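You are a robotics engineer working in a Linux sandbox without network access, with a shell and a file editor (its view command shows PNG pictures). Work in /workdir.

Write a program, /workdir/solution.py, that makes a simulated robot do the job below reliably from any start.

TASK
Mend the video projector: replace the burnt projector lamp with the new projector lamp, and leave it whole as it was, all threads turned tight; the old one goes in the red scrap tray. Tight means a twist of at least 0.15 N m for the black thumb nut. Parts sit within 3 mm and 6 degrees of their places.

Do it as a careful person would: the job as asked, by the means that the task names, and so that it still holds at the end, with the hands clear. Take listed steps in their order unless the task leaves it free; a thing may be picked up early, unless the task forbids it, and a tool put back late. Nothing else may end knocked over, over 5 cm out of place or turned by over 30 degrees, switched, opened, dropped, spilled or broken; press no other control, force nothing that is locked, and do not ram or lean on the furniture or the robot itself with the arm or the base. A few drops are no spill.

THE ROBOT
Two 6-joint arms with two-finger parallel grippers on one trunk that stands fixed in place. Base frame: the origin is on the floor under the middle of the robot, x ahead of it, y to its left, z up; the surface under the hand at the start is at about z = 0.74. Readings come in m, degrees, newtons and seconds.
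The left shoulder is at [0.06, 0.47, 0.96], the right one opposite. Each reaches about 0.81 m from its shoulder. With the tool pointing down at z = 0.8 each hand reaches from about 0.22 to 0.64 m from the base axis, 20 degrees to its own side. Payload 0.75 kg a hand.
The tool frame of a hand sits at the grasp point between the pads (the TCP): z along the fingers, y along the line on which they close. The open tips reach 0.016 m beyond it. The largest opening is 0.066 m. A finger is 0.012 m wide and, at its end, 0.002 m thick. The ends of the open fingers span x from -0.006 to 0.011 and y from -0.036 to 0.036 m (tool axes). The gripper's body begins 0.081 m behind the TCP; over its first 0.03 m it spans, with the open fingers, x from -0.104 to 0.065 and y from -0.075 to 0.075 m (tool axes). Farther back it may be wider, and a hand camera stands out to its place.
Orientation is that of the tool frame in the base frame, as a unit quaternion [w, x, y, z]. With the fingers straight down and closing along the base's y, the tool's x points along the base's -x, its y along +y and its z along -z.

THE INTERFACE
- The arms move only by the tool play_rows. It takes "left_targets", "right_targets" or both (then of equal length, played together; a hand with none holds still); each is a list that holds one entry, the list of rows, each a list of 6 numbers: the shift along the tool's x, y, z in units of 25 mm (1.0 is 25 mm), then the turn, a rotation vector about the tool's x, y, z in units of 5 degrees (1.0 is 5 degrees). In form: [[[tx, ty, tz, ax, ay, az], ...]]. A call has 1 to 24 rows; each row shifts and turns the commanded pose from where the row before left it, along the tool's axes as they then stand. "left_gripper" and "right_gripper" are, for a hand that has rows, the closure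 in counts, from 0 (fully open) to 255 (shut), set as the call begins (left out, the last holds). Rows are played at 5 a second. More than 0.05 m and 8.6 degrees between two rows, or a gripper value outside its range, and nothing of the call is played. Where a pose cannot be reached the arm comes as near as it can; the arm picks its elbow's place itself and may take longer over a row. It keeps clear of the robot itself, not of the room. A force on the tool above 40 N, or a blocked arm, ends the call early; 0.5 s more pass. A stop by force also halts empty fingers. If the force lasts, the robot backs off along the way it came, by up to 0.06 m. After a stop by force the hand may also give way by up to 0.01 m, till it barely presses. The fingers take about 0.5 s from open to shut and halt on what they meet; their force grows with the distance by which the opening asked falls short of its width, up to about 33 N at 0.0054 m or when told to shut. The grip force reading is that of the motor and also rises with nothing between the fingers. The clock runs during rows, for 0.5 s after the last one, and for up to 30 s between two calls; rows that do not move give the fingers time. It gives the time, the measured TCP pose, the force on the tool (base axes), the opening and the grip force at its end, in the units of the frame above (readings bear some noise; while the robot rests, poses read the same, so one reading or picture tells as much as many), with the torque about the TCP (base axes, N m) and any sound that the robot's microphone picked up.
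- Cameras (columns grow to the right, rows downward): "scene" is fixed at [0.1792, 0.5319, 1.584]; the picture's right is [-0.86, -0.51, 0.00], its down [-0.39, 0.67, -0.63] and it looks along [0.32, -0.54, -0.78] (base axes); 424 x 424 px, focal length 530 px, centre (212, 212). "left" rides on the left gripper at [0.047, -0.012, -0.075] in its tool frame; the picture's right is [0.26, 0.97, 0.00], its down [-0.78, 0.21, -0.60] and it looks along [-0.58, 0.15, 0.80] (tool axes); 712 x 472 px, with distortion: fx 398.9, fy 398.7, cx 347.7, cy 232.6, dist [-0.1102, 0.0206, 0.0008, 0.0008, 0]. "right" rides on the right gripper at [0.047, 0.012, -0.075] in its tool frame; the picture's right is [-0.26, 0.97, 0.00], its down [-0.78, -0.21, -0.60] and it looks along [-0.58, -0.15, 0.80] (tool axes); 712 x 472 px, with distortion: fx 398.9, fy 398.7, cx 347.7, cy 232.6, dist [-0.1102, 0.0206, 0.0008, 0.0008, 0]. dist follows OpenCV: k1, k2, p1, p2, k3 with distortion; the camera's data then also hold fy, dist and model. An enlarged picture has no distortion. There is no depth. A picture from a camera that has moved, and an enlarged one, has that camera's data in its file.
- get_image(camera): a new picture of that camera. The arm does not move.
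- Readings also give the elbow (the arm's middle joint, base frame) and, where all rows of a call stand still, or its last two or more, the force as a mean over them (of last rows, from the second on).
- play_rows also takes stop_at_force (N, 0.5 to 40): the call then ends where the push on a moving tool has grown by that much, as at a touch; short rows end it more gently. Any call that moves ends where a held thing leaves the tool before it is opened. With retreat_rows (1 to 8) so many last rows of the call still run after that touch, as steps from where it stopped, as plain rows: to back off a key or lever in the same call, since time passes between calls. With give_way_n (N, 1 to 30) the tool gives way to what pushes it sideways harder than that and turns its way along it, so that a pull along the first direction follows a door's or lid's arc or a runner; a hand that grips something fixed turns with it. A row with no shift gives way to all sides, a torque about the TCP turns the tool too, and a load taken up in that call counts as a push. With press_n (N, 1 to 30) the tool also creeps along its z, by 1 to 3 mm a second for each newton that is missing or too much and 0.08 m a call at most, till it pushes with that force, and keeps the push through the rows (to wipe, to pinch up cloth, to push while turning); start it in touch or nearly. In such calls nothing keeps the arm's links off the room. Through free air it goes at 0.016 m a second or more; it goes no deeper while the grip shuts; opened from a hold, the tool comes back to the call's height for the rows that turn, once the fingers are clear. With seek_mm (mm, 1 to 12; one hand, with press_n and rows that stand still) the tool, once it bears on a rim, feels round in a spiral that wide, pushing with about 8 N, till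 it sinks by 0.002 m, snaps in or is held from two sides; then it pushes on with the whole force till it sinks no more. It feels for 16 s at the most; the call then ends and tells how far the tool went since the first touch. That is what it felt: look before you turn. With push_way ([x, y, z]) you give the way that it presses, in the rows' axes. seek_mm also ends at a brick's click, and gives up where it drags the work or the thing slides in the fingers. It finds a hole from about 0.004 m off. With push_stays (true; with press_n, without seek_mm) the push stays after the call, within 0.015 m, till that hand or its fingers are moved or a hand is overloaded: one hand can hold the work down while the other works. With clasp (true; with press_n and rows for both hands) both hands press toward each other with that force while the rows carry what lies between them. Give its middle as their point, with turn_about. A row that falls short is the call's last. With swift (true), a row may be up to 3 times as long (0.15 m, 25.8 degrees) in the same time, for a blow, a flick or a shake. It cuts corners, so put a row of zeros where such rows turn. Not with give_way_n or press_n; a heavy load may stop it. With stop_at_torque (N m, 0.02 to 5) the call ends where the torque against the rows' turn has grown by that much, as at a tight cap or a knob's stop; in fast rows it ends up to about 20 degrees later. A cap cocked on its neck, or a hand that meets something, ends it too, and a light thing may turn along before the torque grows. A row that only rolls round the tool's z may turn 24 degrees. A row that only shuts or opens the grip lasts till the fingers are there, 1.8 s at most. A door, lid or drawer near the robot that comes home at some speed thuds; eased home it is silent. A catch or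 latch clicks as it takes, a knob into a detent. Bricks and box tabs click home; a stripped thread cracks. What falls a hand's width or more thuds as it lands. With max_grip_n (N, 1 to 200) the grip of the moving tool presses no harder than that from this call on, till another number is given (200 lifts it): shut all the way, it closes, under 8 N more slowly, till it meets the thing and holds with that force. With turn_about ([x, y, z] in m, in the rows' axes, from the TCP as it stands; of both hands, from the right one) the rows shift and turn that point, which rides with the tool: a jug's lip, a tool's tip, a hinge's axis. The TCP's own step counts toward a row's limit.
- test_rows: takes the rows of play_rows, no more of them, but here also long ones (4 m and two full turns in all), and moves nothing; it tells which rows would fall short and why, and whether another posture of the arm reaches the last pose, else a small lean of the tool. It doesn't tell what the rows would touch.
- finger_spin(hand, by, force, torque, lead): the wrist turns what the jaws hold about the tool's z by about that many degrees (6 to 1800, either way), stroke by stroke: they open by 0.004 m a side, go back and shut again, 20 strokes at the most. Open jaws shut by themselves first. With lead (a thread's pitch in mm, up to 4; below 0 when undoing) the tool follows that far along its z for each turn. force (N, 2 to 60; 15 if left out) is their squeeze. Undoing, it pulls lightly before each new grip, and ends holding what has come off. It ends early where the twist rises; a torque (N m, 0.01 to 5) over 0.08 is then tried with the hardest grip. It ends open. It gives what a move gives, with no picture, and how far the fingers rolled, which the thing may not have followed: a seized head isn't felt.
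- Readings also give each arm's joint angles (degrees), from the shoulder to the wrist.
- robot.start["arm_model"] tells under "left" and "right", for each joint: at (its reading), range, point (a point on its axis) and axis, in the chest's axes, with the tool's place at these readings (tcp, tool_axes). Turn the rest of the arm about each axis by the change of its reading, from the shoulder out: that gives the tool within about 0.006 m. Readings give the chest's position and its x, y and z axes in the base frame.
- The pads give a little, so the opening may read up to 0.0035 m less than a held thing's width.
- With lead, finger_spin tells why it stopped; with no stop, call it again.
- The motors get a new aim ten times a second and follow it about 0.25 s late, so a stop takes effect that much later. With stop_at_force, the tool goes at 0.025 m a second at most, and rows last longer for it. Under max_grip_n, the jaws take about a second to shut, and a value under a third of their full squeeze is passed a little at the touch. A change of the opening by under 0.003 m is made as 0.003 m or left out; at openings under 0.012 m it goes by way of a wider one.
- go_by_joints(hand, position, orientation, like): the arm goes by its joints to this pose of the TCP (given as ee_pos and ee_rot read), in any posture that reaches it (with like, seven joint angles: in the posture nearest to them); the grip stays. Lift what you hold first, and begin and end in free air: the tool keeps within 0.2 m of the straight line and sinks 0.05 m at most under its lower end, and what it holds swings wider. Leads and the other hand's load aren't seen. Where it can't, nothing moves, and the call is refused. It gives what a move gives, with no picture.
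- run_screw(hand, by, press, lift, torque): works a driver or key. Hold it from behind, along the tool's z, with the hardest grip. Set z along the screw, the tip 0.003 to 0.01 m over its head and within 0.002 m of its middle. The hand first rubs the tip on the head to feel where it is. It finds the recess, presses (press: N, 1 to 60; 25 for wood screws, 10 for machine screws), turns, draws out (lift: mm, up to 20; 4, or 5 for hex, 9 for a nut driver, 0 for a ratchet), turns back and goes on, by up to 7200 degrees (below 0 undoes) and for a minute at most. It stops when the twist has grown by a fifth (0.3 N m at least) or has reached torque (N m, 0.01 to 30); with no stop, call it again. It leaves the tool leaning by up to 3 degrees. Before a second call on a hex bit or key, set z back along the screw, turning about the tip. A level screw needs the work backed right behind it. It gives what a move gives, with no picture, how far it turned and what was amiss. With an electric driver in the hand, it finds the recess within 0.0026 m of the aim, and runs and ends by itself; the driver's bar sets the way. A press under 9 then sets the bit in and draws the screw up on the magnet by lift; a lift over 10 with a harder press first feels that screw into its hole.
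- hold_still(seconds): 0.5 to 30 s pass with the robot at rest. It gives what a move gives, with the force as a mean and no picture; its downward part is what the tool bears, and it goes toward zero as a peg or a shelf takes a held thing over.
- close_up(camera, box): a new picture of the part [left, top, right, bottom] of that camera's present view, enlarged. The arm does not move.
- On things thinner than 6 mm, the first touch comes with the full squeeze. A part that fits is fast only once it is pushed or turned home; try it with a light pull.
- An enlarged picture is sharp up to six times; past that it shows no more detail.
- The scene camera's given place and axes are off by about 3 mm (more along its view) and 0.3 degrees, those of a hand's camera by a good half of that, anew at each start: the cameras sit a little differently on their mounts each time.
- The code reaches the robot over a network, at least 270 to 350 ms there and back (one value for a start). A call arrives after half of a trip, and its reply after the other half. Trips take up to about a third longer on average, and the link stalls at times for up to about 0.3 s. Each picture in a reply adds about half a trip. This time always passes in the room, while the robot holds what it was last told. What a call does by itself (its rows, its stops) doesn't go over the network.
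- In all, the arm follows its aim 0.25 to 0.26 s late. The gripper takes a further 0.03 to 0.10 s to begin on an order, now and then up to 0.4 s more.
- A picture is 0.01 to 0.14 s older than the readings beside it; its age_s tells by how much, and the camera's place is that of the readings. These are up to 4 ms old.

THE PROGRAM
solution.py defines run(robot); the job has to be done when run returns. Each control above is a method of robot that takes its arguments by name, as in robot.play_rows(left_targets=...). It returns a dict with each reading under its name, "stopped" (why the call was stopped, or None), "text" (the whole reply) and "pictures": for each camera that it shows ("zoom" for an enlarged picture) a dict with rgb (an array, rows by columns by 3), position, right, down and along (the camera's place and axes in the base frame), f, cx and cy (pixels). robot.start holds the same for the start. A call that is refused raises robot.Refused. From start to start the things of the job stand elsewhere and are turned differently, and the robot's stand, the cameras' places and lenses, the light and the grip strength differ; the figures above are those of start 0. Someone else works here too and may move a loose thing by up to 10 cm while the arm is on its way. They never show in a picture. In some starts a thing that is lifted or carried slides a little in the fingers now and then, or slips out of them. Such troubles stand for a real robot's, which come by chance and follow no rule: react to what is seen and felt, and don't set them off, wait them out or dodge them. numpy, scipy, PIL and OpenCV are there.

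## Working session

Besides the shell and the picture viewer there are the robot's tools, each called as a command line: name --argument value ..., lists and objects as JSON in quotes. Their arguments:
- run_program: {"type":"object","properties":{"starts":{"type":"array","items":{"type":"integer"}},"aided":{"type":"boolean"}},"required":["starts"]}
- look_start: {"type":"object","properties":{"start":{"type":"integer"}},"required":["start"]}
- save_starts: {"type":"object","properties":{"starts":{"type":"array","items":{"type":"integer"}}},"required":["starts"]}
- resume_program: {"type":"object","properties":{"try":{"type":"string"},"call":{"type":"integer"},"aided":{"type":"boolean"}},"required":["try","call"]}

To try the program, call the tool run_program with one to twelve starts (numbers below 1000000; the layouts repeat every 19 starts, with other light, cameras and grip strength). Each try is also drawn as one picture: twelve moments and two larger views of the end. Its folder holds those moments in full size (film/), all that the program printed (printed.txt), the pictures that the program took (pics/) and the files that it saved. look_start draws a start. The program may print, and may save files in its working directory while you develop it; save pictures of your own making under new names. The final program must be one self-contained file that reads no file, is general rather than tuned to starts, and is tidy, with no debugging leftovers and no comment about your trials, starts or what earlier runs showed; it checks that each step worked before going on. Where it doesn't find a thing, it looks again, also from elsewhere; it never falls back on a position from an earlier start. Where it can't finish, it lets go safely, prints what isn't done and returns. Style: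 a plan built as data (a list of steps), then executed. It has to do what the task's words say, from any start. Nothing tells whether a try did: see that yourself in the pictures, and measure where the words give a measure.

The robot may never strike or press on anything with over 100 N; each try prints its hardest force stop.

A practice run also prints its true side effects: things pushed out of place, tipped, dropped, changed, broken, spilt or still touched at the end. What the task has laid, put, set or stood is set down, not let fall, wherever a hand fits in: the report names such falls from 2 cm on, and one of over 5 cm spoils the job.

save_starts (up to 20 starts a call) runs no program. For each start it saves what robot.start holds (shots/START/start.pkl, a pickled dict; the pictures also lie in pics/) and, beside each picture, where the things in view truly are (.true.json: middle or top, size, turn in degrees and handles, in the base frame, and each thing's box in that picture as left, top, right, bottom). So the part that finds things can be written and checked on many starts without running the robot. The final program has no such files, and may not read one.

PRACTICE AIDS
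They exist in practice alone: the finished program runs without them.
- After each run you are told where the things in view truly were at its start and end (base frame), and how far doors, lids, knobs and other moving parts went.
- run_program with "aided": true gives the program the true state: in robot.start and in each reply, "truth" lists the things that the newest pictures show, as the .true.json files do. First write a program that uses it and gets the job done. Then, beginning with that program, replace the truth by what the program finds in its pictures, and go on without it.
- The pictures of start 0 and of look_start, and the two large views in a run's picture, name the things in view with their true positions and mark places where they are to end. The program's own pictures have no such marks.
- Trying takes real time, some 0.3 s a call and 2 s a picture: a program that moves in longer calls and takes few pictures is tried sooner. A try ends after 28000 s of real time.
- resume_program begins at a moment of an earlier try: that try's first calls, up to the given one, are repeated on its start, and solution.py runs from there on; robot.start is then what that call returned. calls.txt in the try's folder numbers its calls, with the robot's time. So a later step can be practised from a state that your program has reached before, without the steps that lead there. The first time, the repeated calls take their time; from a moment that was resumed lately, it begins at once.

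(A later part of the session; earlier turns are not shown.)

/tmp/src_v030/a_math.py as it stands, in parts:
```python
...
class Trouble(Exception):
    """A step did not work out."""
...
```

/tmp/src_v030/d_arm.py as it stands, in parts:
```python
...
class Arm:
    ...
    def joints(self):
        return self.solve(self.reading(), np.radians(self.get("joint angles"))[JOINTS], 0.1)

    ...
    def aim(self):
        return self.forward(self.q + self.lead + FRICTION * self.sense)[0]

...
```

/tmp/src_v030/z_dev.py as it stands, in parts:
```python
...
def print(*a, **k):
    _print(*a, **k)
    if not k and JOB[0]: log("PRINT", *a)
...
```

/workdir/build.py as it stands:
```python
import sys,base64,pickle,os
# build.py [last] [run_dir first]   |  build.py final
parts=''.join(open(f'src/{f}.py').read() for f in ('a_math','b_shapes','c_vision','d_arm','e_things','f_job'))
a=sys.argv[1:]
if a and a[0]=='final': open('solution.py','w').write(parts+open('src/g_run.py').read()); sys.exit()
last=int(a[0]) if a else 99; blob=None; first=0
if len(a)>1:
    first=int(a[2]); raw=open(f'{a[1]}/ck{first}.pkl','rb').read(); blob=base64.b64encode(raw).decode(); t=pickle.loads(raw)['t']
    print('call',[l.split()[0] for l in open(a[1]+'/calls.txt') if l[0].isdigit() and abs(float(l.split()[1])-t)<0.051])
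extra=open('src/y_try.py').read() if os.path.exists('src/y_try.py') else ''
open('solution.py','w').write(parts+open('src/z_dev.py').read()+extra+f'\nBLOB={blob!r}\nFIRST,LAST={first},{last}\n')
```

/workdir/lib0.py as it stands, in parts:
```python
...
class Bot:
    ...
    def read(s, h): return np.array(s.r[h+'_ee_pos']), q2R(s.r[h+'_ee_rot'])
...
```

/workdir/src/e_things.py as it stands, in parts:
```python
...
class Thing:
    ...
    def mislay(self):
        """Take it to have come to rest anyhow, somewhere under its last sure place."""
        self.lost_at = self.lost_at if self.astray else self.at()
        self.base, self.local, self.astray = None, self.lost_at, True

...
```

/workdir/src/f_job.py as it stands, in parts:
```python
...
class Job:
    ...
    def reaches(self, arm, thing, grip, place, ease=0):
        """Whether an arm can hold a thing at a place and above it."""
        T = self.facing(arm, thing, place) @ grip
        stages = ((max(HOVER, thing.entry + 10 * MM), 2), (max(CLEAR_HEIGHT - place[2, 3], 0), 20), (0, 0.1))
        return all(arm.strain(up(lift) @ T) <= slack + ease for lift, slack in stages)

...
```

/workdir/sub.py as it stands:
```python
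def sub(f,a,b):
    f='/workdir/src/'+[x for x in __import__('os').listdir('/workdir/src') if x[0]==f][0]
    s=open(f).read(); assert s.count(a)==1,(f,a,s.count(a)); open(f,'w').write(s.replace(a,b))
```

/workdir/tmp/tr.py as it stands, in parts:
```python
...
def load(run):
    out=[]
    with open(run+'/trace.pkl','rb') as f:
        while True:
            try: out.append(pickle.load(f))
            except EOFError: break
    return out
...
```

```bash
cd /workdir && sed -n 190,307p runs/034_start349/log.txt | cut -c1-220; awk '$1>1180 && $1<1440' runs/034_start349/trace.txt | cut -c1-200 | head -120
```

```text
 653.4   spot new lamp [-165.0  105.0]
 662.9 v058 load new lamp 1.00/27 change [0.0 0.0 0.0][0.0 0.0 0.0]
 666.6   settle True 2 [-0.5  0.1  0.5][-0.3 -0.3  0.3]
 673.0   sink 4 [0.9 0.2 0.4][ 0.2 -0.4 -0.1] F [-0.9, 1.9, 7.2]
 678.5 v059 sight l new lamp 0.97/60 0.97/60 OK err [0.8 0.3 0.3][ 0.5  0.7 -1.9] moved [1.2 0.5] -0.2
 678.5   grip new lamp ('right', 0, 90)
 693.7 v060 sight r new lamp 0.95/190 0.95/190 OK err [0.6 4.5 0.6][ 1.2 -2.2  1.5] moved [ 2.4 -1.1] 0.1
 696.2 v061 sight r new lamp 0.95/136 0.95/136 OK err [0.6 4.5 0.4][ 1.0 -2.3  1.5] moved [-0.5 -0.0] 0.1
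 701.9   sink 3 [-0.5 -0.4 -0.3][0.1 0.3 0.0] F [-0.2, 0.4, 1.8]
 705.6 v062 load new lamp 0.88/96 change [-0.2 -0.7 -0.2][ 0.5 -0.0  0.1]
 709.7   !! play_rows stopped in row 14 (right hand): the held thing left the tool; the commanded pose is now the measured one ['heard: thud'] 
 709.7 PRINT Trouble: the right arm was stopped in row 14 (right hand): the held thing left the tool; the commanded pose is now the measured one.
 714.9   grip new lamp ('right', 0, 90)
 714.9   grip new lamp ('right', 0, 90)
 716.3 v063 sight r new lamp 0.18/36 0.00/0 0.45/66 0.25/28 0.21/46 0.21/46 0.19/40 0.00/0 0.00/0 FAIL err [0.6 4.5 0.4][ 1.0 -2.3  1.5] moved [0.0 0.0] 0.0
 716.3   lookout new lamp (0.12, -120)
 723.6 v064 sight r new lamp 0.29/21 0.00/0 0.54/116 0.49/103 0.43/93 0.40/85 0.60/85 0.31/52 0.29/57 FAIL err [0.6 4.5 0.4][ 1.0 -2.3  1.5] moved [0.0 0.0] 0.0
 723.6   lookout new lamp (0.08, 0)
 739.9 v065 sight r new lamp 0.18/39 0.24/8 0.49/96 0.00/0 0.55/72 0.36/76 0.55/81 0.26/40 0.35/17 FAIL err [0.6 4.5 0.4][ 1.0 -2.3  1.5] moved [0.0 0.0] 0.0
 739.9   lookout new lamp (0.12, 60)
 754.9 v066 sight r new lamp 0.22/44 0.47/9 0.60/78 0.35/63 1.00/14 0.61/33 0.87/26 0.60/25 0.63/43 FAIL err [0.6 4.5 0.4][ 1.0 -2.3  1.5] moved [0.0 0.0] 0.0
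 754.9   lookout new lamp (0.12, -60)
 772.0 v067 sight r new lamp 0.20/44 0.23/24 0.62/134 0.00/0 0.48/79 0.49/94 0.47/95 0.41/83 0.37/75 FAIL err [0.6 4.5 0.4][ 1.0 -2.3  1.5] moved [0.0 0.0] 0.0
 772.0   lookout new lamp (0.18, 0)
 786.9 v068 sight r new lamp 0.39/82 0.00/0 0.51/88 0.21/45 0.39/81 0.51/81 0.43/86 0.00/0 0.00/0 FAIL err [0.6 4.5 0.4][ 1.0 -2.3  1.5] moved [0.0 0.0] 0.0
 786.9   lookout new lamp (0.12, 120)
 801.1 v069 sight r new lamp 0.23/35 0.00/0 0.36/78 0.35/76 0.27/53 0.37/76 0.40/86 0.97/33 1.00/26 OK err [0.6 4.5 0.4][ 1.0 -2.3  1.5] moved [128.1 -80.4] -90.3
 801.1   grip new lamp ('right', 0, 90)
 819.8 v070 sight r new lamp 0.27/50 0.23/24 0.00/0 0.32/52 0.32/52 0.32/60 0.31/56 0.42/57 0.41/51 FAIL err [0.6 4.5 0.4][ 1.0 -2.3  1.5] moved [0.0 0.0] 0.0
 819.8   lookout new lamp (0.12, -60)
 823.4 v071 sight r new lamp 0.31/67 0.23/24 0.52/106 0.55/71 0.21/29 0.31/55 0.44/94 0.47/67 0.47/56 FAIL err [0.6 4.5 0.4][ 1.0 -2.3  1.5] moved [0.0 0.0] 0.0
 823.4   lookout new lamp (0.18, 0)
 837.5 v072 sight r new lamp 0.24/48 0.23/24 0.00/0 0.34/69 0.40/76 0.38/65 0.60/77 0.33/72 0.30/62 FAIL err [0.6 4.5 0.4][ 1.0 -2.3  1.5] moved [0.0 0.0] 0.0
 837.5   lookout new lamp (0.12, 120)
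 853.0 v073 sight r new lamp 0.24/44 0.00/0 0.78/38 0.81/38 0.82/37 0.37/65 0.42/83 0.40/87 0.41/84 FAIL err [0.6 4.5 0.4][ 1.0 -2.3  1.5] moved [0.0 0.0] 0.0
 853.0   lookout new lamp (0.12, -120)
 873.0 v074 sight r new lamp 0.61/52 0.00/0 0.44/87 0.39/83 0.61/53 0.38/72 0.44/63 0.46/64 0.62/51 FAIL err [0.6 4.5 0.4][ 1.0 -2.3  1.5] moved [0.0 0.0] 0.0
 873.0   lookout new lamp (0.08, 0)
 888.2 v075 sight r new lamp 0.24/48 0.23/24 0.46/90 0.00/0 0.32/65 0.36/64 0.38/82 0.30/64 0.28/59 FAIL err [0.6 4.5 0.4][ 1.0 -2.3  1.5] moved [0.0 0.0] 0.0
 888.2   lookout new lamp (0.12, 60)
 902.2 v076 sight r new lamp 0.23/46 0.25/26 0.51/105 0.44/67 0.33/45 0.48/104 0.36/78 0.49/105 0.30/61 FAIL err [0.6 4.5 0.4][ 1.0 -2.3  1.5] moved [0.0 0.0] 0.0
 902.2 PRINT Trouble: the new lamp is not to be seen.
 902.2   grip new lamp ('right', 0, 90)
 902.2   grip new lamp ('right', 0, 90)
 918.5 v077 sight r new lamp 0.19/41 0.00/0 0.42/67 0.26/31 0.32/51 0.21/45 0.20/38 0.00/0 0.00/0 FAIL err [0.6 4.5 0.4][ 1.0 -2.3  1.5] moved [0.0 0.0] 0.0
 918.5   lookout new lamp (0.12, -120)
 925.7 v078 sight r new lamp 0.28/15 0.00/0 0.52/112 0.38/82 0.48/93 0.35/70 0.61/86 0.32/52 0.26/52 FAIL err [0.6 4.5 0.4][ 1.0 -2.3  1.5] moved [0.0 0.0] 0.0
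 925.7   lookout new lamp (0.08, 0)
 942.3 v079 sight r new lamp 0.17/37 0.35/12 0.49/98 0.54/69 0.56/72 0.39/83 0.58/85 0.32/47 0.37/18 FAIL err [0.6 4.5 0.4][ 1.0 -2.3  1.5] moved [0.0 0.0] 0.0
 942.3   lookout new lamp (0.12, 60)
 957.5 v080 sight r new lamp 0.23/47 0.40/6 0.61/77 0.37/67 1.00/13 0.91/43 0.90/27 0.75/33 0.60/39 OK err [0.6 4.5 0.4][ 1.0 -2.3  1.5] moved [ 155.5 -102.1] -89.5
 957.5   grip new lamp ('right', 0, 90)
 974.4 v081 sight r new lamp 0.34/58 0.22/23 0.00/0 0.00/0 0.44/71 0.40/65 0.36/59 0.31/37 0.19/28 FAIL err [0.6 4.5 0.4][ 1.0 -2.3  1.5] moved [0.0 0.0] 0.0
 974.4   lookout new lamp (0.12, 60)
 979.8 v082 sight r new lamp 0.48/88 0.29/30 0.35/66 0.00/0 0.47/87 0.46/86 0.42/86 0.42/86 0.42/86 FAIL err [0.6 4.5 0.4][ 1.0 -2.3  1.5] moved [0.0 0.0] 0.0
 979.8   lookout new lamp (0.12, -60)
 993.0 v083 sight r new lamp 0.32/54 0.23/24 0.54/90 0.00/0 0.28/44 0.52/63 0.42/91 0.42/62 0.50/50 FAIL err [0.6 4.5 0.4][ 1.0 -2.3  1.5] moved [0.0 0.0] 0.0
 993.0   lookout new lamp (0.18, 0)
1004.3 v084 sight r new lamp 0.27/59 0.23/24 0.39/78 0.42/59 0.42/58 0.40/52 0.46/86 0.35/71 0.32/67 FAIL err [0.6 4.5 0.4][ 1.0 -2.3  1.5] moved [0.0 0.0] 0.0
1004.3   lookout new lamp (0.12, 120)
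1017.0 v085 sight r new lamp 0.28/56 0.29/30 0.42/64 0.30/61 0.32/52 0.70/46 0.69/47 0.41/83 0.38/81 FAIL err [0.6 4.5 0.4][ 1.0 -2.3  1.5] moved [0.0 0.0] 0.0
1017.0   lookout new lamp (0.12, -120)
1034.1 v086 sight r new lamp 0.30/37 0.33/26 0.34/69 0.33/71 0.44/81 0.44/78 0.41/73 0.35/55 0.41/72 FAIL err [0.6 4.5 0.4][ 1.0 -2.3  1.5] moved [0.0 0.0] 0.0
1034.1   lookout new lamp (0.08, 0)
1046.3 v087 sight r new lamp 0.29/47 0.22/23 0.49/100 0.29/28 0.36/58 0.48/104 0.48/98 0.36/74 0.30/64 FAIL err [0.6 4.5 0.4][ 1.0 -2.3  1.5] moved [0.0 0.0] 0.0
1046.3 PRINT Trouble: the new lamp is not to be seen.
1046.3   grip new lamp ('right', 0, 90)
1046.3   grip new lamp ('right', 0, 90)
1057.1 v088 sight r new lamp 0.20/43 0.00/0 0.37/55 0.31/44 0.28/44 0.23/50 0.21/46 0.00/0 0.00/0 FAIL err [0.6 4.5 0.4][ 1.0 -2.3  1.5] moved [0.0 0.0] 0.0
1057.1   lookout new lamp (0.12, 60)
1060.7 v089 sight r new lamp 0.23/47 0.52/13 0.45/71 0.57/36 1.00/14 1.00/30 0.90/27 0.84/16 0.51/35 OK err [0.6 4.5 0.4][ 1.0 -2.3  1.5] moved [ 145.4 -114.7] -89.9
1060.7   grip new lamp ('right', 0, 90)
1073.7 v090 sight r new lamp 0.34/68 0.22/23 0.00/0 0.55/96 0.47/80 0.30/59 0.32/64 0.32/58 0.32/50 FAIL err [0.6 4.5 0.4][ 1.0 -2.3  1.5] moved [0.0 0.0] 0.0
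1073.7   lookout new lamp (0.12, -60)
1077.0 v091 sight r new lamp 0.28/60 0.23/24 0.49/73 0.00/0 0.27/43 0.43/80 0.45/84 0.49/69 0.47/68 FAIL err [0.6 4.5 0.4][ 1.0 -2.3  1.5] moved [0.0 0.0] 0.0
1077.0   lookout new lamp (0.18, 0)
1088.1 v092 sight r new lamp 0.28/58 0.23/24 0.53/85 0.51/80 0.42/67 0.45/66 0.44/65 0.31/64 0.33/69 FAIL err [0.6 4.5 0.4][ 1.0 -2.3  1.5] moved [0.0 0.0] 0.0
1088.1   lookout new lamp (0.12, 120)
1100.3 v093 sight r new lamp 0.24/52 0.29/30 0.44/83 0.49/88 0.50/53 0.59/46 0.66/45 0.44/86 0.37/79 FAIL err [0.6 4.5 0.4][ 1.0 -2.3  1.5] moved [0.0 0.0] 0.0
1100.3   lookout new lamp (0.12, -120)
1116.8 v094 sight r new lamp 0.35/42 0.33/26 0.38/74 0.34/73 0.70/40 0.42/81 0.37/79 0.37/63 0.44/75 FAIL err [0.6 4.5 0.4][ 1.0 -2.3  1.5] moved [0.0 0.0] 0.0
1116.8   lookout new lamp (0.08, 0)
1129.0 v095 sight r new lamp 0.26/51 0.23/24 0.48/97 0.32/47 0.30/46 0.55/119 0.47/100 0.33/67 0.33/67 FAIL err [0.6 4.5 0.4][ 1.0 -2.3  1.5] moved [0.0 0.0] 0.0
1129.0   lookout new lamp (0.12, 60)
1139.4 v096 sight r new lamp 0.38/78 0.26/27 0.37/67 0.44/72 0.44/82 0.45/83 0.44/81 0.35/72 0.36/73 FAIL err [0.6 4.5 0.4][ 1.0 -2.3  1.5] moved [0.0 0.0] 0.0
1139.4 PRINT Trouble: the new lamp is not to be seen.
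1139.4   grip new lamp ('right', 0, 90)
1139.4   grip new lamp ('right', 0, 90)
1151.2 v097 sight r new lamp 0.19/40 0.00/0 0.46/71 0.31/50 0.31/50 0.20/44 0.18/37 0.00/0 0.00/0 FAIL err [0.6 4.5 0.4][ 1.0 -2.3  1.5] moved [0.0 0.0] 0.0
1151.2   lookout new lamp (0.12, 60)
1154.9 v098 sight r new lamp 0.25/50 0.48/10 0.62/75 0.36/62 1.00/14 0.87/26 0.93/28 0.89/17 0.46/31 FAIL err [0.6 4.5 0.4][ 1.0 -2.3  1.5] moved [0.0 0.0] 0.0
1154.9   lookout new lamp (0.12, -60)
1168.1 v099 sight r new lamp 0.21/46 0.24/25 0.62/133 0.36/45 0.41/71 0.45/86 0.35/75 0.40/82 0.35/72 FAIL err [0.6 4.5 0.4][ 1.0 -2.3  1.5] moved [0.0 0.0] 0.0
1168.1   lookout new lamp (0.18, 0)
1179.3 v100 sight r new lamp 0.40/84 0.00/0 0.91/173 0.22/48 0.39/80 0.48/77 0.52/78 0.00/0 0.26/56 OK err [0.6 4.5 0.4][ 1.0 -2.3  1.5] moved [-37.2  -0.9] 0.6
1179.3   grip new lamp ('right', 0, 90)
1190.8   !! play_rows None ["right hand out of reach, approached as far as the arm can: row 3 (row 3: the arm would meet the robot's body; short by 0.022 m and 0.0 degrees)"] 
1190.8 v101 sight r new lamp 0.89/159 0.00/0 0.32/64 0.29/48 0.29/60 0.28/41 0.29/59 0.00/0 0.00/0 OK err [0.6 4.5 0.4][ 1.0 -2.3  1.5] moved [5.2 9.2] -0.4
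1190.8   grip new lamp ('right', 0, 90)
1193.4 v102 sight r new lamp 0.89/137 0.00/0 0.32/58 0.34/35 0.20/41 0.25/49 0.31/53 0.00/0 0.00/0 OK err [0.6 4.5 0.4][ 1.0 -2.3  1.5] moved [0.2 0.6] 0.1
1196.1   !! play_rows None ["right hand out of reach, approached as far as the arm can: row 3 (row 3: the arm would meet the robot's body; short by 0.006 m and 0.0 degrees)"] 
1196.1 v103 sight r new lamp 0.79/123 0.00/0 0.35/62 0.41/50 0.32/49 0.44/81 0.37/65 0.00/0 0.00/0 OK err [0.6 4.5 0.4][ 1.0 -2.3  1.5] moved [-0.3 -0.1] 0.0
1201.3   !! play_rows None ["right hand out of reach, approached as far as the arm can: row 9 (row 9: the arm would meet the robot's body; short by 0.003 m and 0.0 degrees)"] 
1232.5   settle False 9 [-0.2 13.5 47.7][5.2 1.7 1.7]
1301.4   sink 30 [-10.2  -9.4 202.2][36.5  5.9  5.9] F [0.6, 3.4, 0.4]
1301.4 PRINT Trouble: the fingers don't get down at the new lamp.
1307.0   grip new lamp ('right', 0, 90)
1307.0   grip new lamp ('right', 0, 90)
1309.9 v104 sight r new lamp 0.82/162 0.00/0 0.32/62 0.20/41 0.27/55 0.35/61 0.28/35 0.00/0 0.00/0 OK err [0.6 4.5 0.4][ 1.0 -2.3  1.5] moved [0.5 2.6] 0.4
1312.8   !! play_rows None ["right hand out of reach, approached as far as the arm can: row 1 (row 1: the arm would meet the robot's body; short by 0.006 m and 1.0 degrees)"] 
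1312.8 v105 sight r new lamp 0.83/161 0.00/0 0.31/60 0.24/48 0.19/33 0.46/86 0.26/48 0.00/0 0.00/0 OK err [0.6 4.5 0.4][ 1.0 -2.3  1.5] moved [-0.2 -0.8] -0.1
1357.9   settle False 9 [-1.0 14.3 60.6][5.4 0.3 4.2]
1419.5   !! play_rows None ['right hand out of reach, approached as far as the arm can: row 2 (row 2: the arm is stretched; short by 0.03 m and 2.0 degrees)'] 
1420.5   !! play_rows None ['right hand out of reach, approached as far as the arm can: row 1 (row 1: the arm is stretched; short by 0.045 m and 5.0 degrees)'] 
1421.6   !! play_rows None ['right hand out of reach, approached as far as the arm can: row 1 (row 1: the arm is stretched; short by 0.026 m and 5.0 degrees)'] 
1426.7   sink 30 [ -0.3   3.5 394.2][-16.9  -5.6  -0.1] F [-2.0, 11.1, 4.8]
1426.7 PRINT Trouble: the fingers don't get down at the new lamp.
1438.3 PRINT Not done 8 fit ['new lamp']
1189.4 r move<go_over<travel      n 9 z 910.0 off [-2.2 -0.5  7.0][ 0.9  0.0 -0.0] aim-q -0.11  0.71 -0.61 -0.04 -0.34  0.01 F [ 0 -5  1] w66.1 M0.06
1190.8 r move<go_over<travel      n 4 z 875.9 off [-2.4  0.6 37.7][ 0.7 -0.4  0.2] aim-q -0.26  4.23  0.65 -0.93 -3.06  3.61 F [-1 -3  9] w65.5 M0.22
1193.4 r move<go_over<travel      n 2 z 879.3 off [-4.5  0.7 32.4][ 0.8 -0.3  0.3] aim-q -0.48  3.62 -0.16 -0.90 -2.47  2.99 F [ 0 -4  1] w66.1 M0.04
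1196.1 r move<pick<bring          n 5 z 868.3 off [-4.8  2.4 48.1][ 0.7 -0.1  0.4] aim-q -0.45  5.59  0.04 -1.87 -3.51  5.22 F [ 0 -5  2] w38.1 M0.06
1198.7 r move<settle<straddle     n 2 z 867.0 off [-4.3  3.0 50.1][0.8 0.0 0.3] aim-q -0.35  5.83  0.12 -2.04 -3.53  5.42 F [ 0 -2  2] w38.1 M0.03
1201.3 r steer<settle<straddle    n18 z 866.0 off [-3.7  2.8 42.5][ 1.4 -0.6  0.5] aim-q -1.41 11.15  0.71 -2.80 -6.11  8.57 F [-4  0 11] w37.1 M0.11
1205.8 r steer<settle<straddle    n18 z 865.5 off [-3.8  2.5 42.1][ 2.2 -0.4  0.0] aim-q -2.06 14.55  0.41 -3.56 -8.47 10.77 F [-5 -3 15] w36.7 M0.14
1210.2 r steer<settle<straddle    n18 z 864.2 off [ 0.8 16.3 40.9][4.8 1.2 1.3] aim-q -1.59 14.31  0.56 -3.92 -7.49 11.01 F [-1 -2 11] w37.1 M0.11
1214.7 r steer<settle<straddle    n18 z 864.4 off [-1.2  9.0 41.5][3.8 0.0 1.1] aim-q -1.76 14.60  0.92 -3.55 -7.61 10.45 F [-1 -2 11] w36.7 M-0.01
1219.1 r steer<settle<straddle    n18 z 865.0 off [-0.7 10.4 41.0][3.9 0.5 1.2] aim-q -1.71 14.60  0.81 -3.90 -7.63 10.87 F [-2  1 11] w37.1 M0.08
1223.6 r steer<settle<straddle    n18 z 864.6 off [-0.1 10.0 40.9][3.8 0.6 1.2] aim-q -1.56 14.64  0.66 -4.17 -7.42 11.03 F [-1  1  9] w37.4 M0.06
1228.0 r steer<settle<straddle    n18 z 865.0 off [-0.6 11.6 42.1][3.7 0.6 1.3] aim-q -1.46 14.58  0.94 -4.61 -7.41 11.45 F [0 0 9] w37.4 M0.05
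1232.5 r steer<settle<straddle    n18 z 864.8 off [-0.7 10.7 41.5][3.5 0.2 1.5] aim-q -1.48 14.49  0.98 -4.63 -7.54 11.36 F [0 0 9] w37.4 M0.08
1234.9 r steer<sink<straddle      n 8 z 881.2 off [ 0.6  9.7 30.9][ 2.0 -0.0  1.5] aim-q -1.37 12.58  2.00 -4.55 -7.75 11.28 F [0 3 1] w38.1 M0.10
1237.3 r steer<sink<straddle      n 8 z 893.3 off [ 0.7  7.2 27.0][ 1.0 -0.3  1.8] aim-q -1.33 12.08  2.85 -4.43 -8.28 11.58 F [-1  4  0] w38.1 M0.05
1239.8 r steer<sink<straddle      n 8 z 900.8 off [-0.4  6.2 22.4][ 1.1 -0.1  1.7] aim-q -1.39 11.65  3.52 -4.37 -8.51 11.55 F [0 4 0] w38.1 M0.09
1242.0 r steer<sink<straddle      n 7 z 905.9 off [-0.3  2.5 18.9][ 0.4 -0.1  1.4] aim-q -1.46 11.45  3.72 -4.38 -8.89 11.36 F [ 1  2 -2] w38.1 M-0.04
1244.3 r steer<sink<straddle      n 7 z 909.8 off [-0.1  2.2 17.6][-0.0 -0.1  1.9] aim-q -1.47 11.41  3.77 -4.59 -8.83 11.94 F [-1  4 -1] w38.1 M0.06
1246.5 r steer<sink<straddle      n 7 z 913.9 off [-0.0  3.1 18.0][-0.1  0.0  1.8] aim-q -1.42 11.26  4.27 -4.88 -9.03 12.23 F [1 4 0] w38.1 M0.06
1248.8 r steer<sink<straddle      n 7 z 916.8 off [ 0.4  1.4 16.9][-0.6 -0.5  2.2] aim-q -1.46 11.27  4.26 -4.65 -8.98 12.36 F [0 4 0] w38.1 M0.05
1251.0 r steer<sink<straddle      n 7 z 919.8 off [-0.2  1.3 17.4][-0.7 -0.1  2.0] aim-q -1.45 11.32  4.54 -5.03 -9.15 12.77 F [ 0  2 -1] w38.1 M0.10
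1253.3 r steer<sink<straddle      n 7 z 921.0 off [-0.3  1.2 15.1][-0.8 -0.2  2.3] aim-q -1.46 11.14  4.57 -5.16 -8.83 12.57 F [ 0  4 -1] w38.1 M0.02
1255.5 r steer<sink<straddle      n 7 z 922.9 off [-0.2 -0.1 15.6][-1.2 -0.1  2.2] aim-q -1.42 11.29  4.59 -5.64 -9.06 13.11 F [ 0  2 -1] w38.1 M0.05
1257.8 r steer<sink<straddle      n 7 z 926.9 off [-0.5  1.5 17.7][-1.2 -0.2  2.6] aim-q -1.42 11.38  4.89 -6.08 -9.03 13.60 F [1 4 0] w38.1 M0.03
1260.0 r steer<sink<straddle      n 7 z 931.0 off [ 0.0  1.7 17.7][-1.2 -0.7  3.0] aim-q -1.47 11.34  5.00 -5.95 -8.90 13.53 F [ 0  4 -1] w38.1 M0.03
1262.2 r steer<sink<straddle      n 7 z 933.9 off [-0.2  1.1 17.1][-1.7 -0.4  3.1] aim-q -1.41 11.35  5.27 -6.44 -8.92 14.33 F [0 3 0] w38.1 M0.11
1264.5 r steer<sink<straddle      n 7 z 935.5 off [-0.1 -0.2 15.6][-1.9 -0.8  3.2] aim-q -1.45 11.27  5.15 -6.49 -8.95 14.03 F [-1  4  0] w38.1 M0.05
1266.7 r steer<sink<straddle      n 7 z 938.9 off [-0.6  1.0 17.3][-1.8 -0.6  3.3] aim-q -1.44 11.44  5.29 -6.89 -8.81 14.52 F [1 3 0] w38.1 M0.07
1269.0 r steer<sink<straddle      n 7 z 942.3 off [-1.2  0.8 17.0][-2.0 -0.7  3.5] aim-q -1.52 11.43  5.42 -7.36 -8.82 14.72 F [0 3 0] w38.1 M0.08
1271.2 r steer<sink<straddle      n 7 z 945.2 off [-0.9  0.1 15.8][-2.5 -0.8  4.2] aim-q -1.47 11.56  5.22 -7.85 -8.34 15.52 F [ 0  1 -1] w38.1 M0.04
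1273.5 r steer<sink<straddle      n 7 z 951.8 off [-1.1  2.8 19.6][-2.5 -1.2  4.3] aim-q -1.48 11.49  5.84 -8.45 -8.42 16.29 F [0 4 0] w38.1 M0.07
1275.7 r steer<sink<straddle      n 7 z 954.6 off [-1.8  1.8 16.4][-3.3 -1.6  4.9] aim-q -1.61 11.27  6.09 -8.82 -8.32 16.68 F [0 4 0] w38.1 M0.05
1278.0 r steer<sink<straddle      n 7 z 958.6 off [-0.1 -0.5 16.7][-3.3 -1.7  4.5] aim-q -1.55 11.54  6.00 -9.05 -8.26 16.54 F [0 2 0] w38.1 M0.07
1280.2 r steer<sink<straddle      n 7 z 961.3 off [-2.2  0.3 16.3][-3.6 -1.3  4.9] aim-q -1.56 11.56  6.18 -9.87 -7.99 17.50 F [1 3 1] w38.1 M0.03
1282.4 r steer<sink<straddle      n 7 z 964.3 off [-3.2 -1.0 14.7][-4.4 -1.5  4.9] aim-q -1.75 11.37  6.40 -10.19 -8.14 18.02 F [0 2 0] w38.1 M0.08
1284.7 r steer<sink<straddle      n 7 z 967.9 off [-3.2 -1.9 13.7][-4.4 -1.0  4.8] aim-q -1.73 11.59  6.50 -10.87 -7.80 18.43 F [1 3 0] w38.1 M0.08
1286.9 r steer<sink<straddle      n 7 z 972.6 off [-2.8 -4.2 14.1][-4.9 -1.3  4.7] aim-q -1.70 11.84  6.40 -11.16 -7.77 18.99 F [0 3 0] w38.1 M0.07
1289.2 r steer<sink<straddle      n 7 z 978.7 off [-3.7 -2.8 14.6][-4.6 -1.1  4.9] aim-q -1.66 11.87  6.59 -11.60 -7.37 19.34 F [0 2 2] w38.1 M0.07
1291.4 r steer<sink<straddle      n 7 z 984.7 off [-4.8 -2.9 13.7][-5.3 -1.1  4.5] aim-q -1.77 11.55  7.40 -12.69 -7.59 20.31 F [ 0  4 -1] w38.1 M0.10
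1293.9 r steer<sink<straddle      n 8 z 987.2 off [-4.8 -6.8  8.8][-5.9 -0.8  4.8] aim-q -1.72 11.83  7.16 -12.89 -7.10 20.41 F [1 2 1] w38.1 M0.06
1296.3 r steer<sink<straddle      n 8 z 991.6 off [-6.0 -6.4  8.4][-6.2 -0.6  4.5] aim-q -1.79 11.66  7.46 -14.02 -6.87 21.26 F [0 4 1] w38.1 M0.03
1298.8 r steer<sink<straddle      n 8 z 996.5 off [-6.1 -8.2  6.7][-7.1 -0.7  4.5] aim-q -1.80 11.78  7.66 -14.89 -6.56 22.51 F [0 4 0] w38.1 M0.01
1301.4 r steer<sink<straddle      n 9 z1002.2 off [-7.2 -9.0  5.5][-7.5 -0.7  4.5] aim-q -1.95 11.83  7.87 -15.61 -6.24 23.20 F [1 3 0] w38.1 M0.02
1303.3 r fingers<back_off<attempt n 4 z1002.0 off [-7.4 -9.1  5.3][-7.3 -0.5  4.5] aim-q -1.94 11.90  7.77 -15.57 -6.08 22.90 F [0 3 0] w51.1 M0.06
1305.5 r move<lift_to<rise        n 6 z1062.8 off [ 1.7  1.9 12.8][-11.5  -7.7   6.9] aim-q -2.02  7.53 10.47 -10.63 -9.10 18.32 F [ 1  0 -4] w51.1 M-0.05
1307.0 r fingers<rise<back_off    n 2 z1063.5 off [ 1.7  2.0 13.5][-11.5  -7.7   6.9] aim-q -2.02  7.55 10.59 -10.71 -9.17 18.45 F [ 0  2 -2] w66.1 M-0.06
1309.9 r move<go_over<travel      n10 z 876.5 off [ -3.9 -20.6  30.6][-10.6  -5.2  11.0] aim-q -1.82 15.36 -0.24 -4.10 -7.32 11.32 F [-4 -9 11] w65.1 M0.09
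1312.8 r move<pick<bring          n 4 z 868.2 off [ -2.3 -22.6  45.8][-11.8  -4.8  10.6] aim-q -1.47 17.22  0.15 -5.84 -9.24 15.11 F [-1 -4  3] w38.1 M0.05
1315.4 r move<settle<straddle     n 2 z 866.3 off [ -2.2 -21.5  47.4][-11.5  -4.6  10.7] aim-q -1.41 17.46  0.15 -5.87 -9.04 15.15 F [ 0 -2  3] w38.1 M0.03
1320.3 r steer<settle<straddle    n19 z 880.6 off [ 1.1 17.7 55.3][ 2.7 -0.3  2.6] aim-q -1.69 15.14  2.08 -5.89 -10.02 14.76 F [ 2 -6  2] w38.1 M0.07
1325.8 r steer<settle<straddle    n23 z 876.4 off [ 1.8  3.8 49.6][ 0.6 -0.6  3.0] aim-q -1.61 15.92  1.72 -6.02 -9.75 14.81 F [0 0 3] w38.1 M0.07
1331.0 r steer<settle<straddle    n21 z 882.7 off [ 1.0 15.1 56.3][ 2.4 -0.3  2.9] aim-q -1.48 15.65  2.23 -6.20 -9.73 15.02 F [0 1 2] w38.1 M0.06
1336.7 r steer<settle<straddle    n23 z 875.0 off [ 1.3  3.9 48.8][ 0.8 -0.7  3.0] aim-q -1.50 15.83  1.71 -5.84 -9.66 14.29 F [0 0 1] w38.1 M0.06
1341.8 r steer<settle<straddle    n20 z 875.7 off [-0.7  9.4 51.7][1.5 0.1 2.8] aim-q -1.51 15.79  1.89 -6.69 -9.71 15.17 F [1 0 2] w38.1 M0.03
1347.1 r steer<settle<straddle    n21 z 879.8 off [ 0.3 10.7 53.4][ 1.4 -0.3  3.6] aim-q -1.46 15.92  2.01 -6.93 -9.45 15.62 F [0 1 2] w38.1 M0.07
1352.5 r steer<settle<straddle    n22 z 878.9 off [ 0.1  9.9 53.1][ 1.3 -0.5  3.8] aim-q -1.46 16.06  1.78 -7.00 -9.27 15.54 F [0 1 3] w38.1 M0.02
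1357.9 r steer<settle<straddle    n22 z 879.5 off [-1.8 11.6 54.1][ 1.3 -0.4  3.7] aim-q -1.66 15.94  2.09 -7.45 -9.58 15.84 F [ 0 -1  2] w38.1 M0.05
1360.6 r steer<sink<straddle      n 8 z 914.8 off [ 2.2 15.7 49.9][ 0.7 -1.5  4.1] aim-q -1.58 13.85  4.52 -6.71 -9.79 16.53 F [-1  3  0] w38.1 M0.08
1363.2 r steer<sink<straddle      n 9 z 939.7 off [ 4.4  5.1 43.1][-1.1 -2.5  3.4] aim-q -1.57 13.19  5.94 -5.38 -10.80 15.88 F [1 3 0] w38.1 M0.09
1365.5 r steer<sink<straddle      n 7 z 952.6 off [ 3.4 -1.0 32.2][-2.8 -2.2  2.2] aim-q -1.68 11.83  7.40 -4.72 -11.98 15.59 F [0 6 0] w38.1 M0.03
1367.8 r steer<sink<straddle      n 7 z 959.4 off [ 3.3 -8.3 25.1][-4.4 -1.8  1.7] aim-q -1.71 11.62  7.92 -4.66 -12.36 15.76 F [0 5 0] w38.1 M0.13
1370.2 r steer<sink<straddle      n 8 z 964.7 off [  3.2 -11.3  23.3][-4.9 -1.8  1.8] aim-q -1.76 11.77  7.93 -4.73 -12.38 16.03 F [ 0  6 -1] w38.1 M0.10
1372.6 r steer<sink<straddle      n 8 z 971.0 off [  3.1 -10.8  23.7][-4.9 -2.0  1.8] aim-q -1.84 11.74  8.11 -5.00 -12.41 16.20 F [-1  4 -1] w38.1 M0.07
1375.3 r steer<sink<straddle      n 9 z 979.8 off [  3.4 -10.1  25.5][-4.7 -1.9  1.8] aim-q -1.83 11.85  8.66 -5.34 -12.44 16.56 F [-1  4  0] w38.1 M0.11
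1377.7 r steer<sink<straddle      n 8 z 985.4 off [  3.6 -11.1  22.1][-5.8 -2.1  1.8] aim-q -1.83 11.32  9.38 -5.85 -12.83 17.27 F [0 5 0] w38.1 M0.10
1380.4 r steer<sink<straddle      n 9 z 989.7 off [  3.1 -10.5  20.8][-5.9 -2.2  2.1] aim-q -1.90 11.19  9.64 -6.30 -12.62 17.38 F [-1  5  0] w38.1 M0.04
1383.0 r steer<sink<straddle      n 9 z 996.2 off [ 3.6 -8.8 22.2][-6.1 -2.6  2.3] aim-q -1.94 11.04 10.10 -6.65 -12.70 18.00 F [0 5 0] w38.1 M0.10
1385.5 r steer<sink<straddle      n 8 z1004.4 off [ 3.0 -6.4 24.4][-5.7 -2.9  2.6] aim-q -2.10 11.00 10.46 -6.70 -12.52 18.05 F [0 3 0] w38.1 M0.11
1387.9 r steer<sink<straddle      n 8 z1010.3 off [ 4.1 -5.5 21.9][-6.1 -2.9  2.6] aim-q -2.09 10.53 10.67 -6.73 -12.37 18.32 F [0 6 0] w38.1 M0.09
1390.4 r steer<sink<straddle      n 8 z1014.9 off [ 4.0 -4.7 22.1][-6.0 -3.2  2.5] aim-q -2.16 10.29 10.91 -6.30 -12.54 18.08 F [0 6 0] w38.1 M0.10
1392.8 r steer<sink<straddle      n 8 z1020.4 off [ 4.2 -4.1 23.3][-6.0 -3.3  2.4] aim-q -2.21 10.20 11.21 -5.95 -12.67 18.19 F [-1  4  1] w38.1 M0.10
1395.1 r steer<sink<straddle      n 7 z1024.5 off [ 3.3 -3.5 22.5][-5.6 -2.8  2.2] aim-q -2.30 10.06 11.38 -5.80 -12.59 17.74 F [0 5 1] w38.1 M0.10
1397.3 r steer<sink<straddle      n 7 z1032.1 off [ 5.1 -3.5 25.2][-5.3 -3.4  2.0] aim-q -2.32 10.12 11.40 -4.87 -12.67 17.38 F [1 2 2] w38.1 M0.12
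1399.6 r steer<sink<straddle      n 7 z1037.2 off [ 3.6 -3.3 24.9][-4.9 -2.4  1.4] aim-q -2.30  9.94 12.09 -4.89 -12.98 17.20 F [0 1 3] w38.1 M0.08
1401.8 r steer<sink<straddle      n 7 z1042.8 off [ 4.2 -0.4 23.8][-4.7 -2.9  1.7] aim-q -2.33  9.42 12.26 -4.06 -12.59 16.82 F [0 3 2] w38.1 M0.12
1404.1 r steer<sink<straddle      n 7 z1046.8 off [ 3.5 -0.5 23.3][-4.7 -2.3  1.3] aim-q -2.33  9.11 12.78 -3.60 -13.01 16.73 F [0 1 2] w38.1 M0.06
1406.3 r steer<sink<straddle      n 7 z1050.7 off [ 3.8  1.3 22.5][-4.6 -2.5  0.6] aim-q -2.37  8.29 13.53 -2.66 -13.51 16.13 F [1 0 2] w38.1 M0.11
1408.6 r steer<sink<straddle      n 7 z1058.2 off [ 3.4  1.2 26.7][-3.7 -2.2  0.2] aim-q -2.40  7.69 14.01 -1.59 -13.67 15.65 F [-1  2  2] w38.1 M0.08
1410.8 r steer<sink<straddle      n 7 z1069.6 off [ 3.2  2.6 30.1][-2.9 -2.0  0.0] aim-q -2.41  6.95 14.89 -0.26 -13.76 15.52 F [0 0 2] w38.1 M0.08
1413.1 r steer<sink<straddle      n 7 z1082.6 off [ 1.3  5.9 31.3][-1.8 -1.1 -0.5] aim-q -2.41  5.48 16.61  0.72 -13.93 15.12 F [-1  2  2] w38.1 M0.06
1415.3 r steer<sink<straddle      n 7 z1106.6 off [ 1.0  9.6 39.5][-1.0 -1.1 -0.5] aim-q -2.43  3.03 19.66  2.57 -14.59 15.69 F [0 3 2] w38.1 M0.06
1418.0 r steer<sink<straddle      n 8 z1142.1 off [-1.2 13.6 49.4][ 0.7 -0.1 -0.5] aim-q -2.47 -1.42 25.56  5.14 -15.36 17.74 F [-1  7  3] w38.1 M-0.10
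1419.5 r steer<sink<straddle      n 9 z1209.8 off [-2.9 16.5 76.9][10.5  1.6  0.2] aim-q -2.57 -15.40 49.65 10.96 -16.97 24.61 F [ 1 -4 -1] w38.1 M-0.04
1420.5 r steer<sink<straddle      n10 z1210.8 off [-3.6 14.7  5.9][ 8.0  2.0 -0.0] aim-q -2.60 -19.78 32.75  9.79 -11.41 13.64 F [ 1 -2  0] w38.1 M-0.03
1421.6 r steer<sink<straddle      n10 z1210.7 off [-1.6 15.9  7.3][ 8.8 -0.1  1.9] aim-q -3.03  0.09 -5.01  0.91 -1.02 -6.36 F [ 1 -3  0] w38.1 M-0.01
1424.5 r steer<sink<straddle      n10 z1204.8 off [-2.6  2.2  0.0][ 0.2  0.7 -0.1] aim-q -3.15 -2.95 -1.03  1.11 -2.26 -4.87 F [ 1  2 -1] w38.1 M-0.04
1426.7 r steer<sink<straddle      n 7 z1196.2 off [-0.2  1.9 -0.1][ 0.5  0.0 -0.1] aim-q -3.16 -3.62  0.22  1.42 -2.59 -4.20 F [-2 11  5] w38.1 M0.04
1428.5 r fingers<back_off<attempt n 4 z1195.5 off [-0.3  1.3 -0.8][ 0.2 -0.1 -0.1] aim-q -3.20 -3.38 -0.45  1.45 -2.54 -4.38 F [ 0 12  5] w51.4 M0.06
1430.6 r move<lift_to<rise        n 6 z1245.6 off [-27.1   5.5   2.8][ 3.9 -0.4  0.9] aim-q -3.31 -4.05  0.72  2.20 -3.09 -3.91 F [-2 10  4] w51.4 M-0.04
1432.0 r fingers<rise<back_off    n 2 z1245.3 off [-27.4   5.7   2.5][ 3.7 -0.7  1.1] aim-q -3.41 -3.63 -0.29  2.23 -2.74 -4.14 F [-2 10  5] w66.1 M0.09
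1437.1 r move<go_over<withdraw    n21 z1019.5 off [-29.0  13.2  -0.5][ 3.6 -6.1 -1.7] aim-q -2.95  6.13 -8.88 -0.34  3.26 -4.50 F [3 1 2] w66.1 M-0.08
1438.3 l move<go_over<withdraw    n 2 z1022.3 off [-3.3 -0.3  2.3][-1.6 -1.0  0.5] aim-q  0.62  0.15 -0.88 -1.05  0.55  0.84 F [-1  0  0] w66.1 M-0.01
```

```bash
cd /workdir && cat sub.py && cat > tmp/e31.py <<'EOF'
from sub import sub
sub('d', '''TCP = np.zeros(3)
''', '''TCP = np.zeros(3)
OUT_OF_REACH = "out of reach"
''')
sub('d', '''                return reply["stopped"]
        return None
''', '''                return reply["stopped"]
            if OUT_OF_REACH in reply["text"]:
                self.q = self.joints()
                self.sent = self.aim()
                return OUT_OF_REACH
        return None
''')
sub('d', '''        """Move through free air."""''', '''        """Move through free air, as far as the arm reaches."""''')
sub('d', '''        if stopped:
            raise Trouble(f"the {self.side} arm was {stopped}")''', '''        if stopped not in (None, OUT_OF_REACH):
            raise Trouble(f"the {self.side} arm was {stopped}")''')
sub('d', '''gives the reason of a stop, or None."""''', '''gives the reason why they stopped or fell short, or None."""''')
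EOF
PYTHONPATH=. python3 tmp/e31.py && grep -n "1179\.\|1168\.\|117[0-9]\.[0-9] " runs/034_start349/calls.txt | cut -c1-160 | head; grep -c "out of reach" runs/03[0-4]*/log.txt 2>/dev/null | grep -v ":0"; python3 - <<'EOF'
import pickle
d=pickle.load(open('/workdir/runs/034_start349/v100.pkl','rb'))
print(d['snap']['t'], d['snap']['astray'], d['snap']['things']['new lamp'])
print(d['state']['text'][:1500])
EOF
```

```text
def sub(f,a,b):
    f='/workdir/src/'+[x for x in __import__('os').listdir('/workdir/src') if x[0]==f][0]
    s=open(f).read(); assert s.count(a)==1,(f,a,s.count(a)); open(f,'w').write(s.replace(a,b))
452:452 1168.1 s play_rows
453:453 1168.4 s get_image
454:454 1179.3 s play_rows
455:455 1179.7 s get_image
runs/034_start349/log.txt:7
1179.3 ['new lamp'] (None, array([[ 9.99989498e-01,  4.54274625e-03, -6.05523964e-04,
         2.84661132e-01],
       [-4.53557309e-03,  9.99925149e-01,  1.13633113e-02,
        -3.43524493e-02],
       [ 6.57099279e-04, -1.13604456e-02,  9.99935252e-01,
         8.89143534e-01],
       [ 0.00000000e+00,  0.00000000e+00,  0.00000000e+00,
         1.00000000e+00]]), np.float64(0.0115))
taken
```

```bash
cd /workdir && cp src/y_try.py tmp/y_try_stress.py && python3 - <<'EOF'
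import pickle
d=pickle.load(open('runs/034_start349/v100.pkl','rb'))['snap']; e=pickle.load(open('runs/034_start349/v101.pkl','rb'))['snap']
d['things']['new lamp']=e['things']['new lamp']; print(e['things']['new lamp'][1][:3,3])
import os; os.makedirs('tmp/r349',exist_ok=True); pickle.dump(d,open('tmp/r349/ck8.pkl','wb'))
open('tmp/r349/calls.txt','w').write(open('runs/034_start349/calls.txt').read())
EOF
cat > src/y_try.py <<'EOF'

_restore = restore
def restore(robot, d):
    job = _restore(robot, d); job.things["new lamp"].mislay(); return job
EOF
python3 build.py 9 tmp/r349 8
```

```text
[ 0.24748734 -0.0352171   0.76299504]
call ['454']
```

resume_program --try "034_start349" --call 454

```text
start 349: the program ran to its end; ended at 1497 s after 133 calls; force stops 0; side effects: none; picture: runs/035_start349/film.png
truly, at the start (base frame, m): new projector lamp middle [0.439, 0.115, 0.786], turned -14.0 degrees; grey lamp cover middle [0.447, -0.135, 0.848], turned -90.0 degrees; black thumb nut middle [0.447, -0.079, 0.858], turned -90.0 degrees; black thumb nut middle [0.447, -0.191, 0.858], turned -90.0 degrees; red scrap tray top [0.497, -0.325, 0.756], turned 90.0 degrees; video projector middle [0.439, -0.08, 0.807], turned -90.0 degrees; green polish jar middle [0.272, 0.262, 0.769], turned -90.0 degrees; blue screen spray middle [0.272, -0.44, 0.795], turned -90.0 degrees; red scrap tray middle [0.497, -0.325, 0.766], turned -90.0 degrees; red screen brush middle [0.268, 0.322, 0.785], turned -90.0 degrees; yellow swab tube middle [0.268, -0.498, 0.78], turned -90.0 degrees; purple screen cloth middle [0.413, -0.5, 0.759], its own corners [[0.345, -0.41, 0.759], [0.418, -0.492, 0.741], [0.466, -0.546, 0.741], [0.441, -0.397,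 0.74]], 24% lying open; blue job board middle [0.507, -0.09, 0.746], turned -90.0 degrees; orange dust blower middle [0.582, -0.455, 0.792], turned -90.0 degrees; screen care caddy middle [0.452, 0.335, 0.755], turned -90.0 degrees
truly, at the end (base frame, m): new projector lamp middle [0.218, -0.031, 0.787], turned -90.0 degrees; orange retaining bar middle [0.283, -0.164, 0.761], turned -91.0 degrees; grey lamp cover middle [0.358, -0.317, 0.77], turned -91.0 degrees; black thumb nut middle [0.267, -0.303, 0.759], turned -14.0 degrees; black thumb nut middle [0.252, -0.35, 0.759], turned -19.0 degrees; burnt projector lamp middle [0.497, -0.327, 0.79], turned -91.0 degrees; blue screen spray middle [0.272, -0.44, 0.795], turned -90.0 degrees; red screen brush middle [0.268, 0.322, 0.785], turned -90.0 degrees; yellow swab tube middle [0.268, -0.498, 0.78], turned -90.0 degrees; green polish jar middle [0.272, 0.262, 0.769], turned -90.0 degrees; grey replacement remote middle [0.337, 0.555, 0.749], turned 2.0 degrees; screen care caddy middle [0.452, 0.335, 0.755], turned -90.0 degrees; purple screen cloth middle [0.413, -0.5, 0.759], its own corners [[0.345, -0.41, 0.759], [0.418, -0.492, 0.741], [0.466, -0.546, 0.741], [0.441, -0.397, 0.74]], 24% lying open; red scrap tray middle [0.497, -0.325, 0.766], turned -90.0 degrees; red tape gun middle [0.411, 0.66, 0.769], turned 0.0 degrees; orange dust blower middle [0.582, -0.455, 0.792], turned -90.0 degrees
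Trouble: the fingers don't get down at the new lamp.
Trouble: the fingers don't get down at the new lamp.
Trouble: the fingers don't get down at the new lamp.
Trouble: the fingers don't get down at the new lamp.
Trouble: the fingers don't get down at the new lamp.
Trouble: the fingers don't get down at the new lamp.
Not done 8 fit ['new lamp']
```

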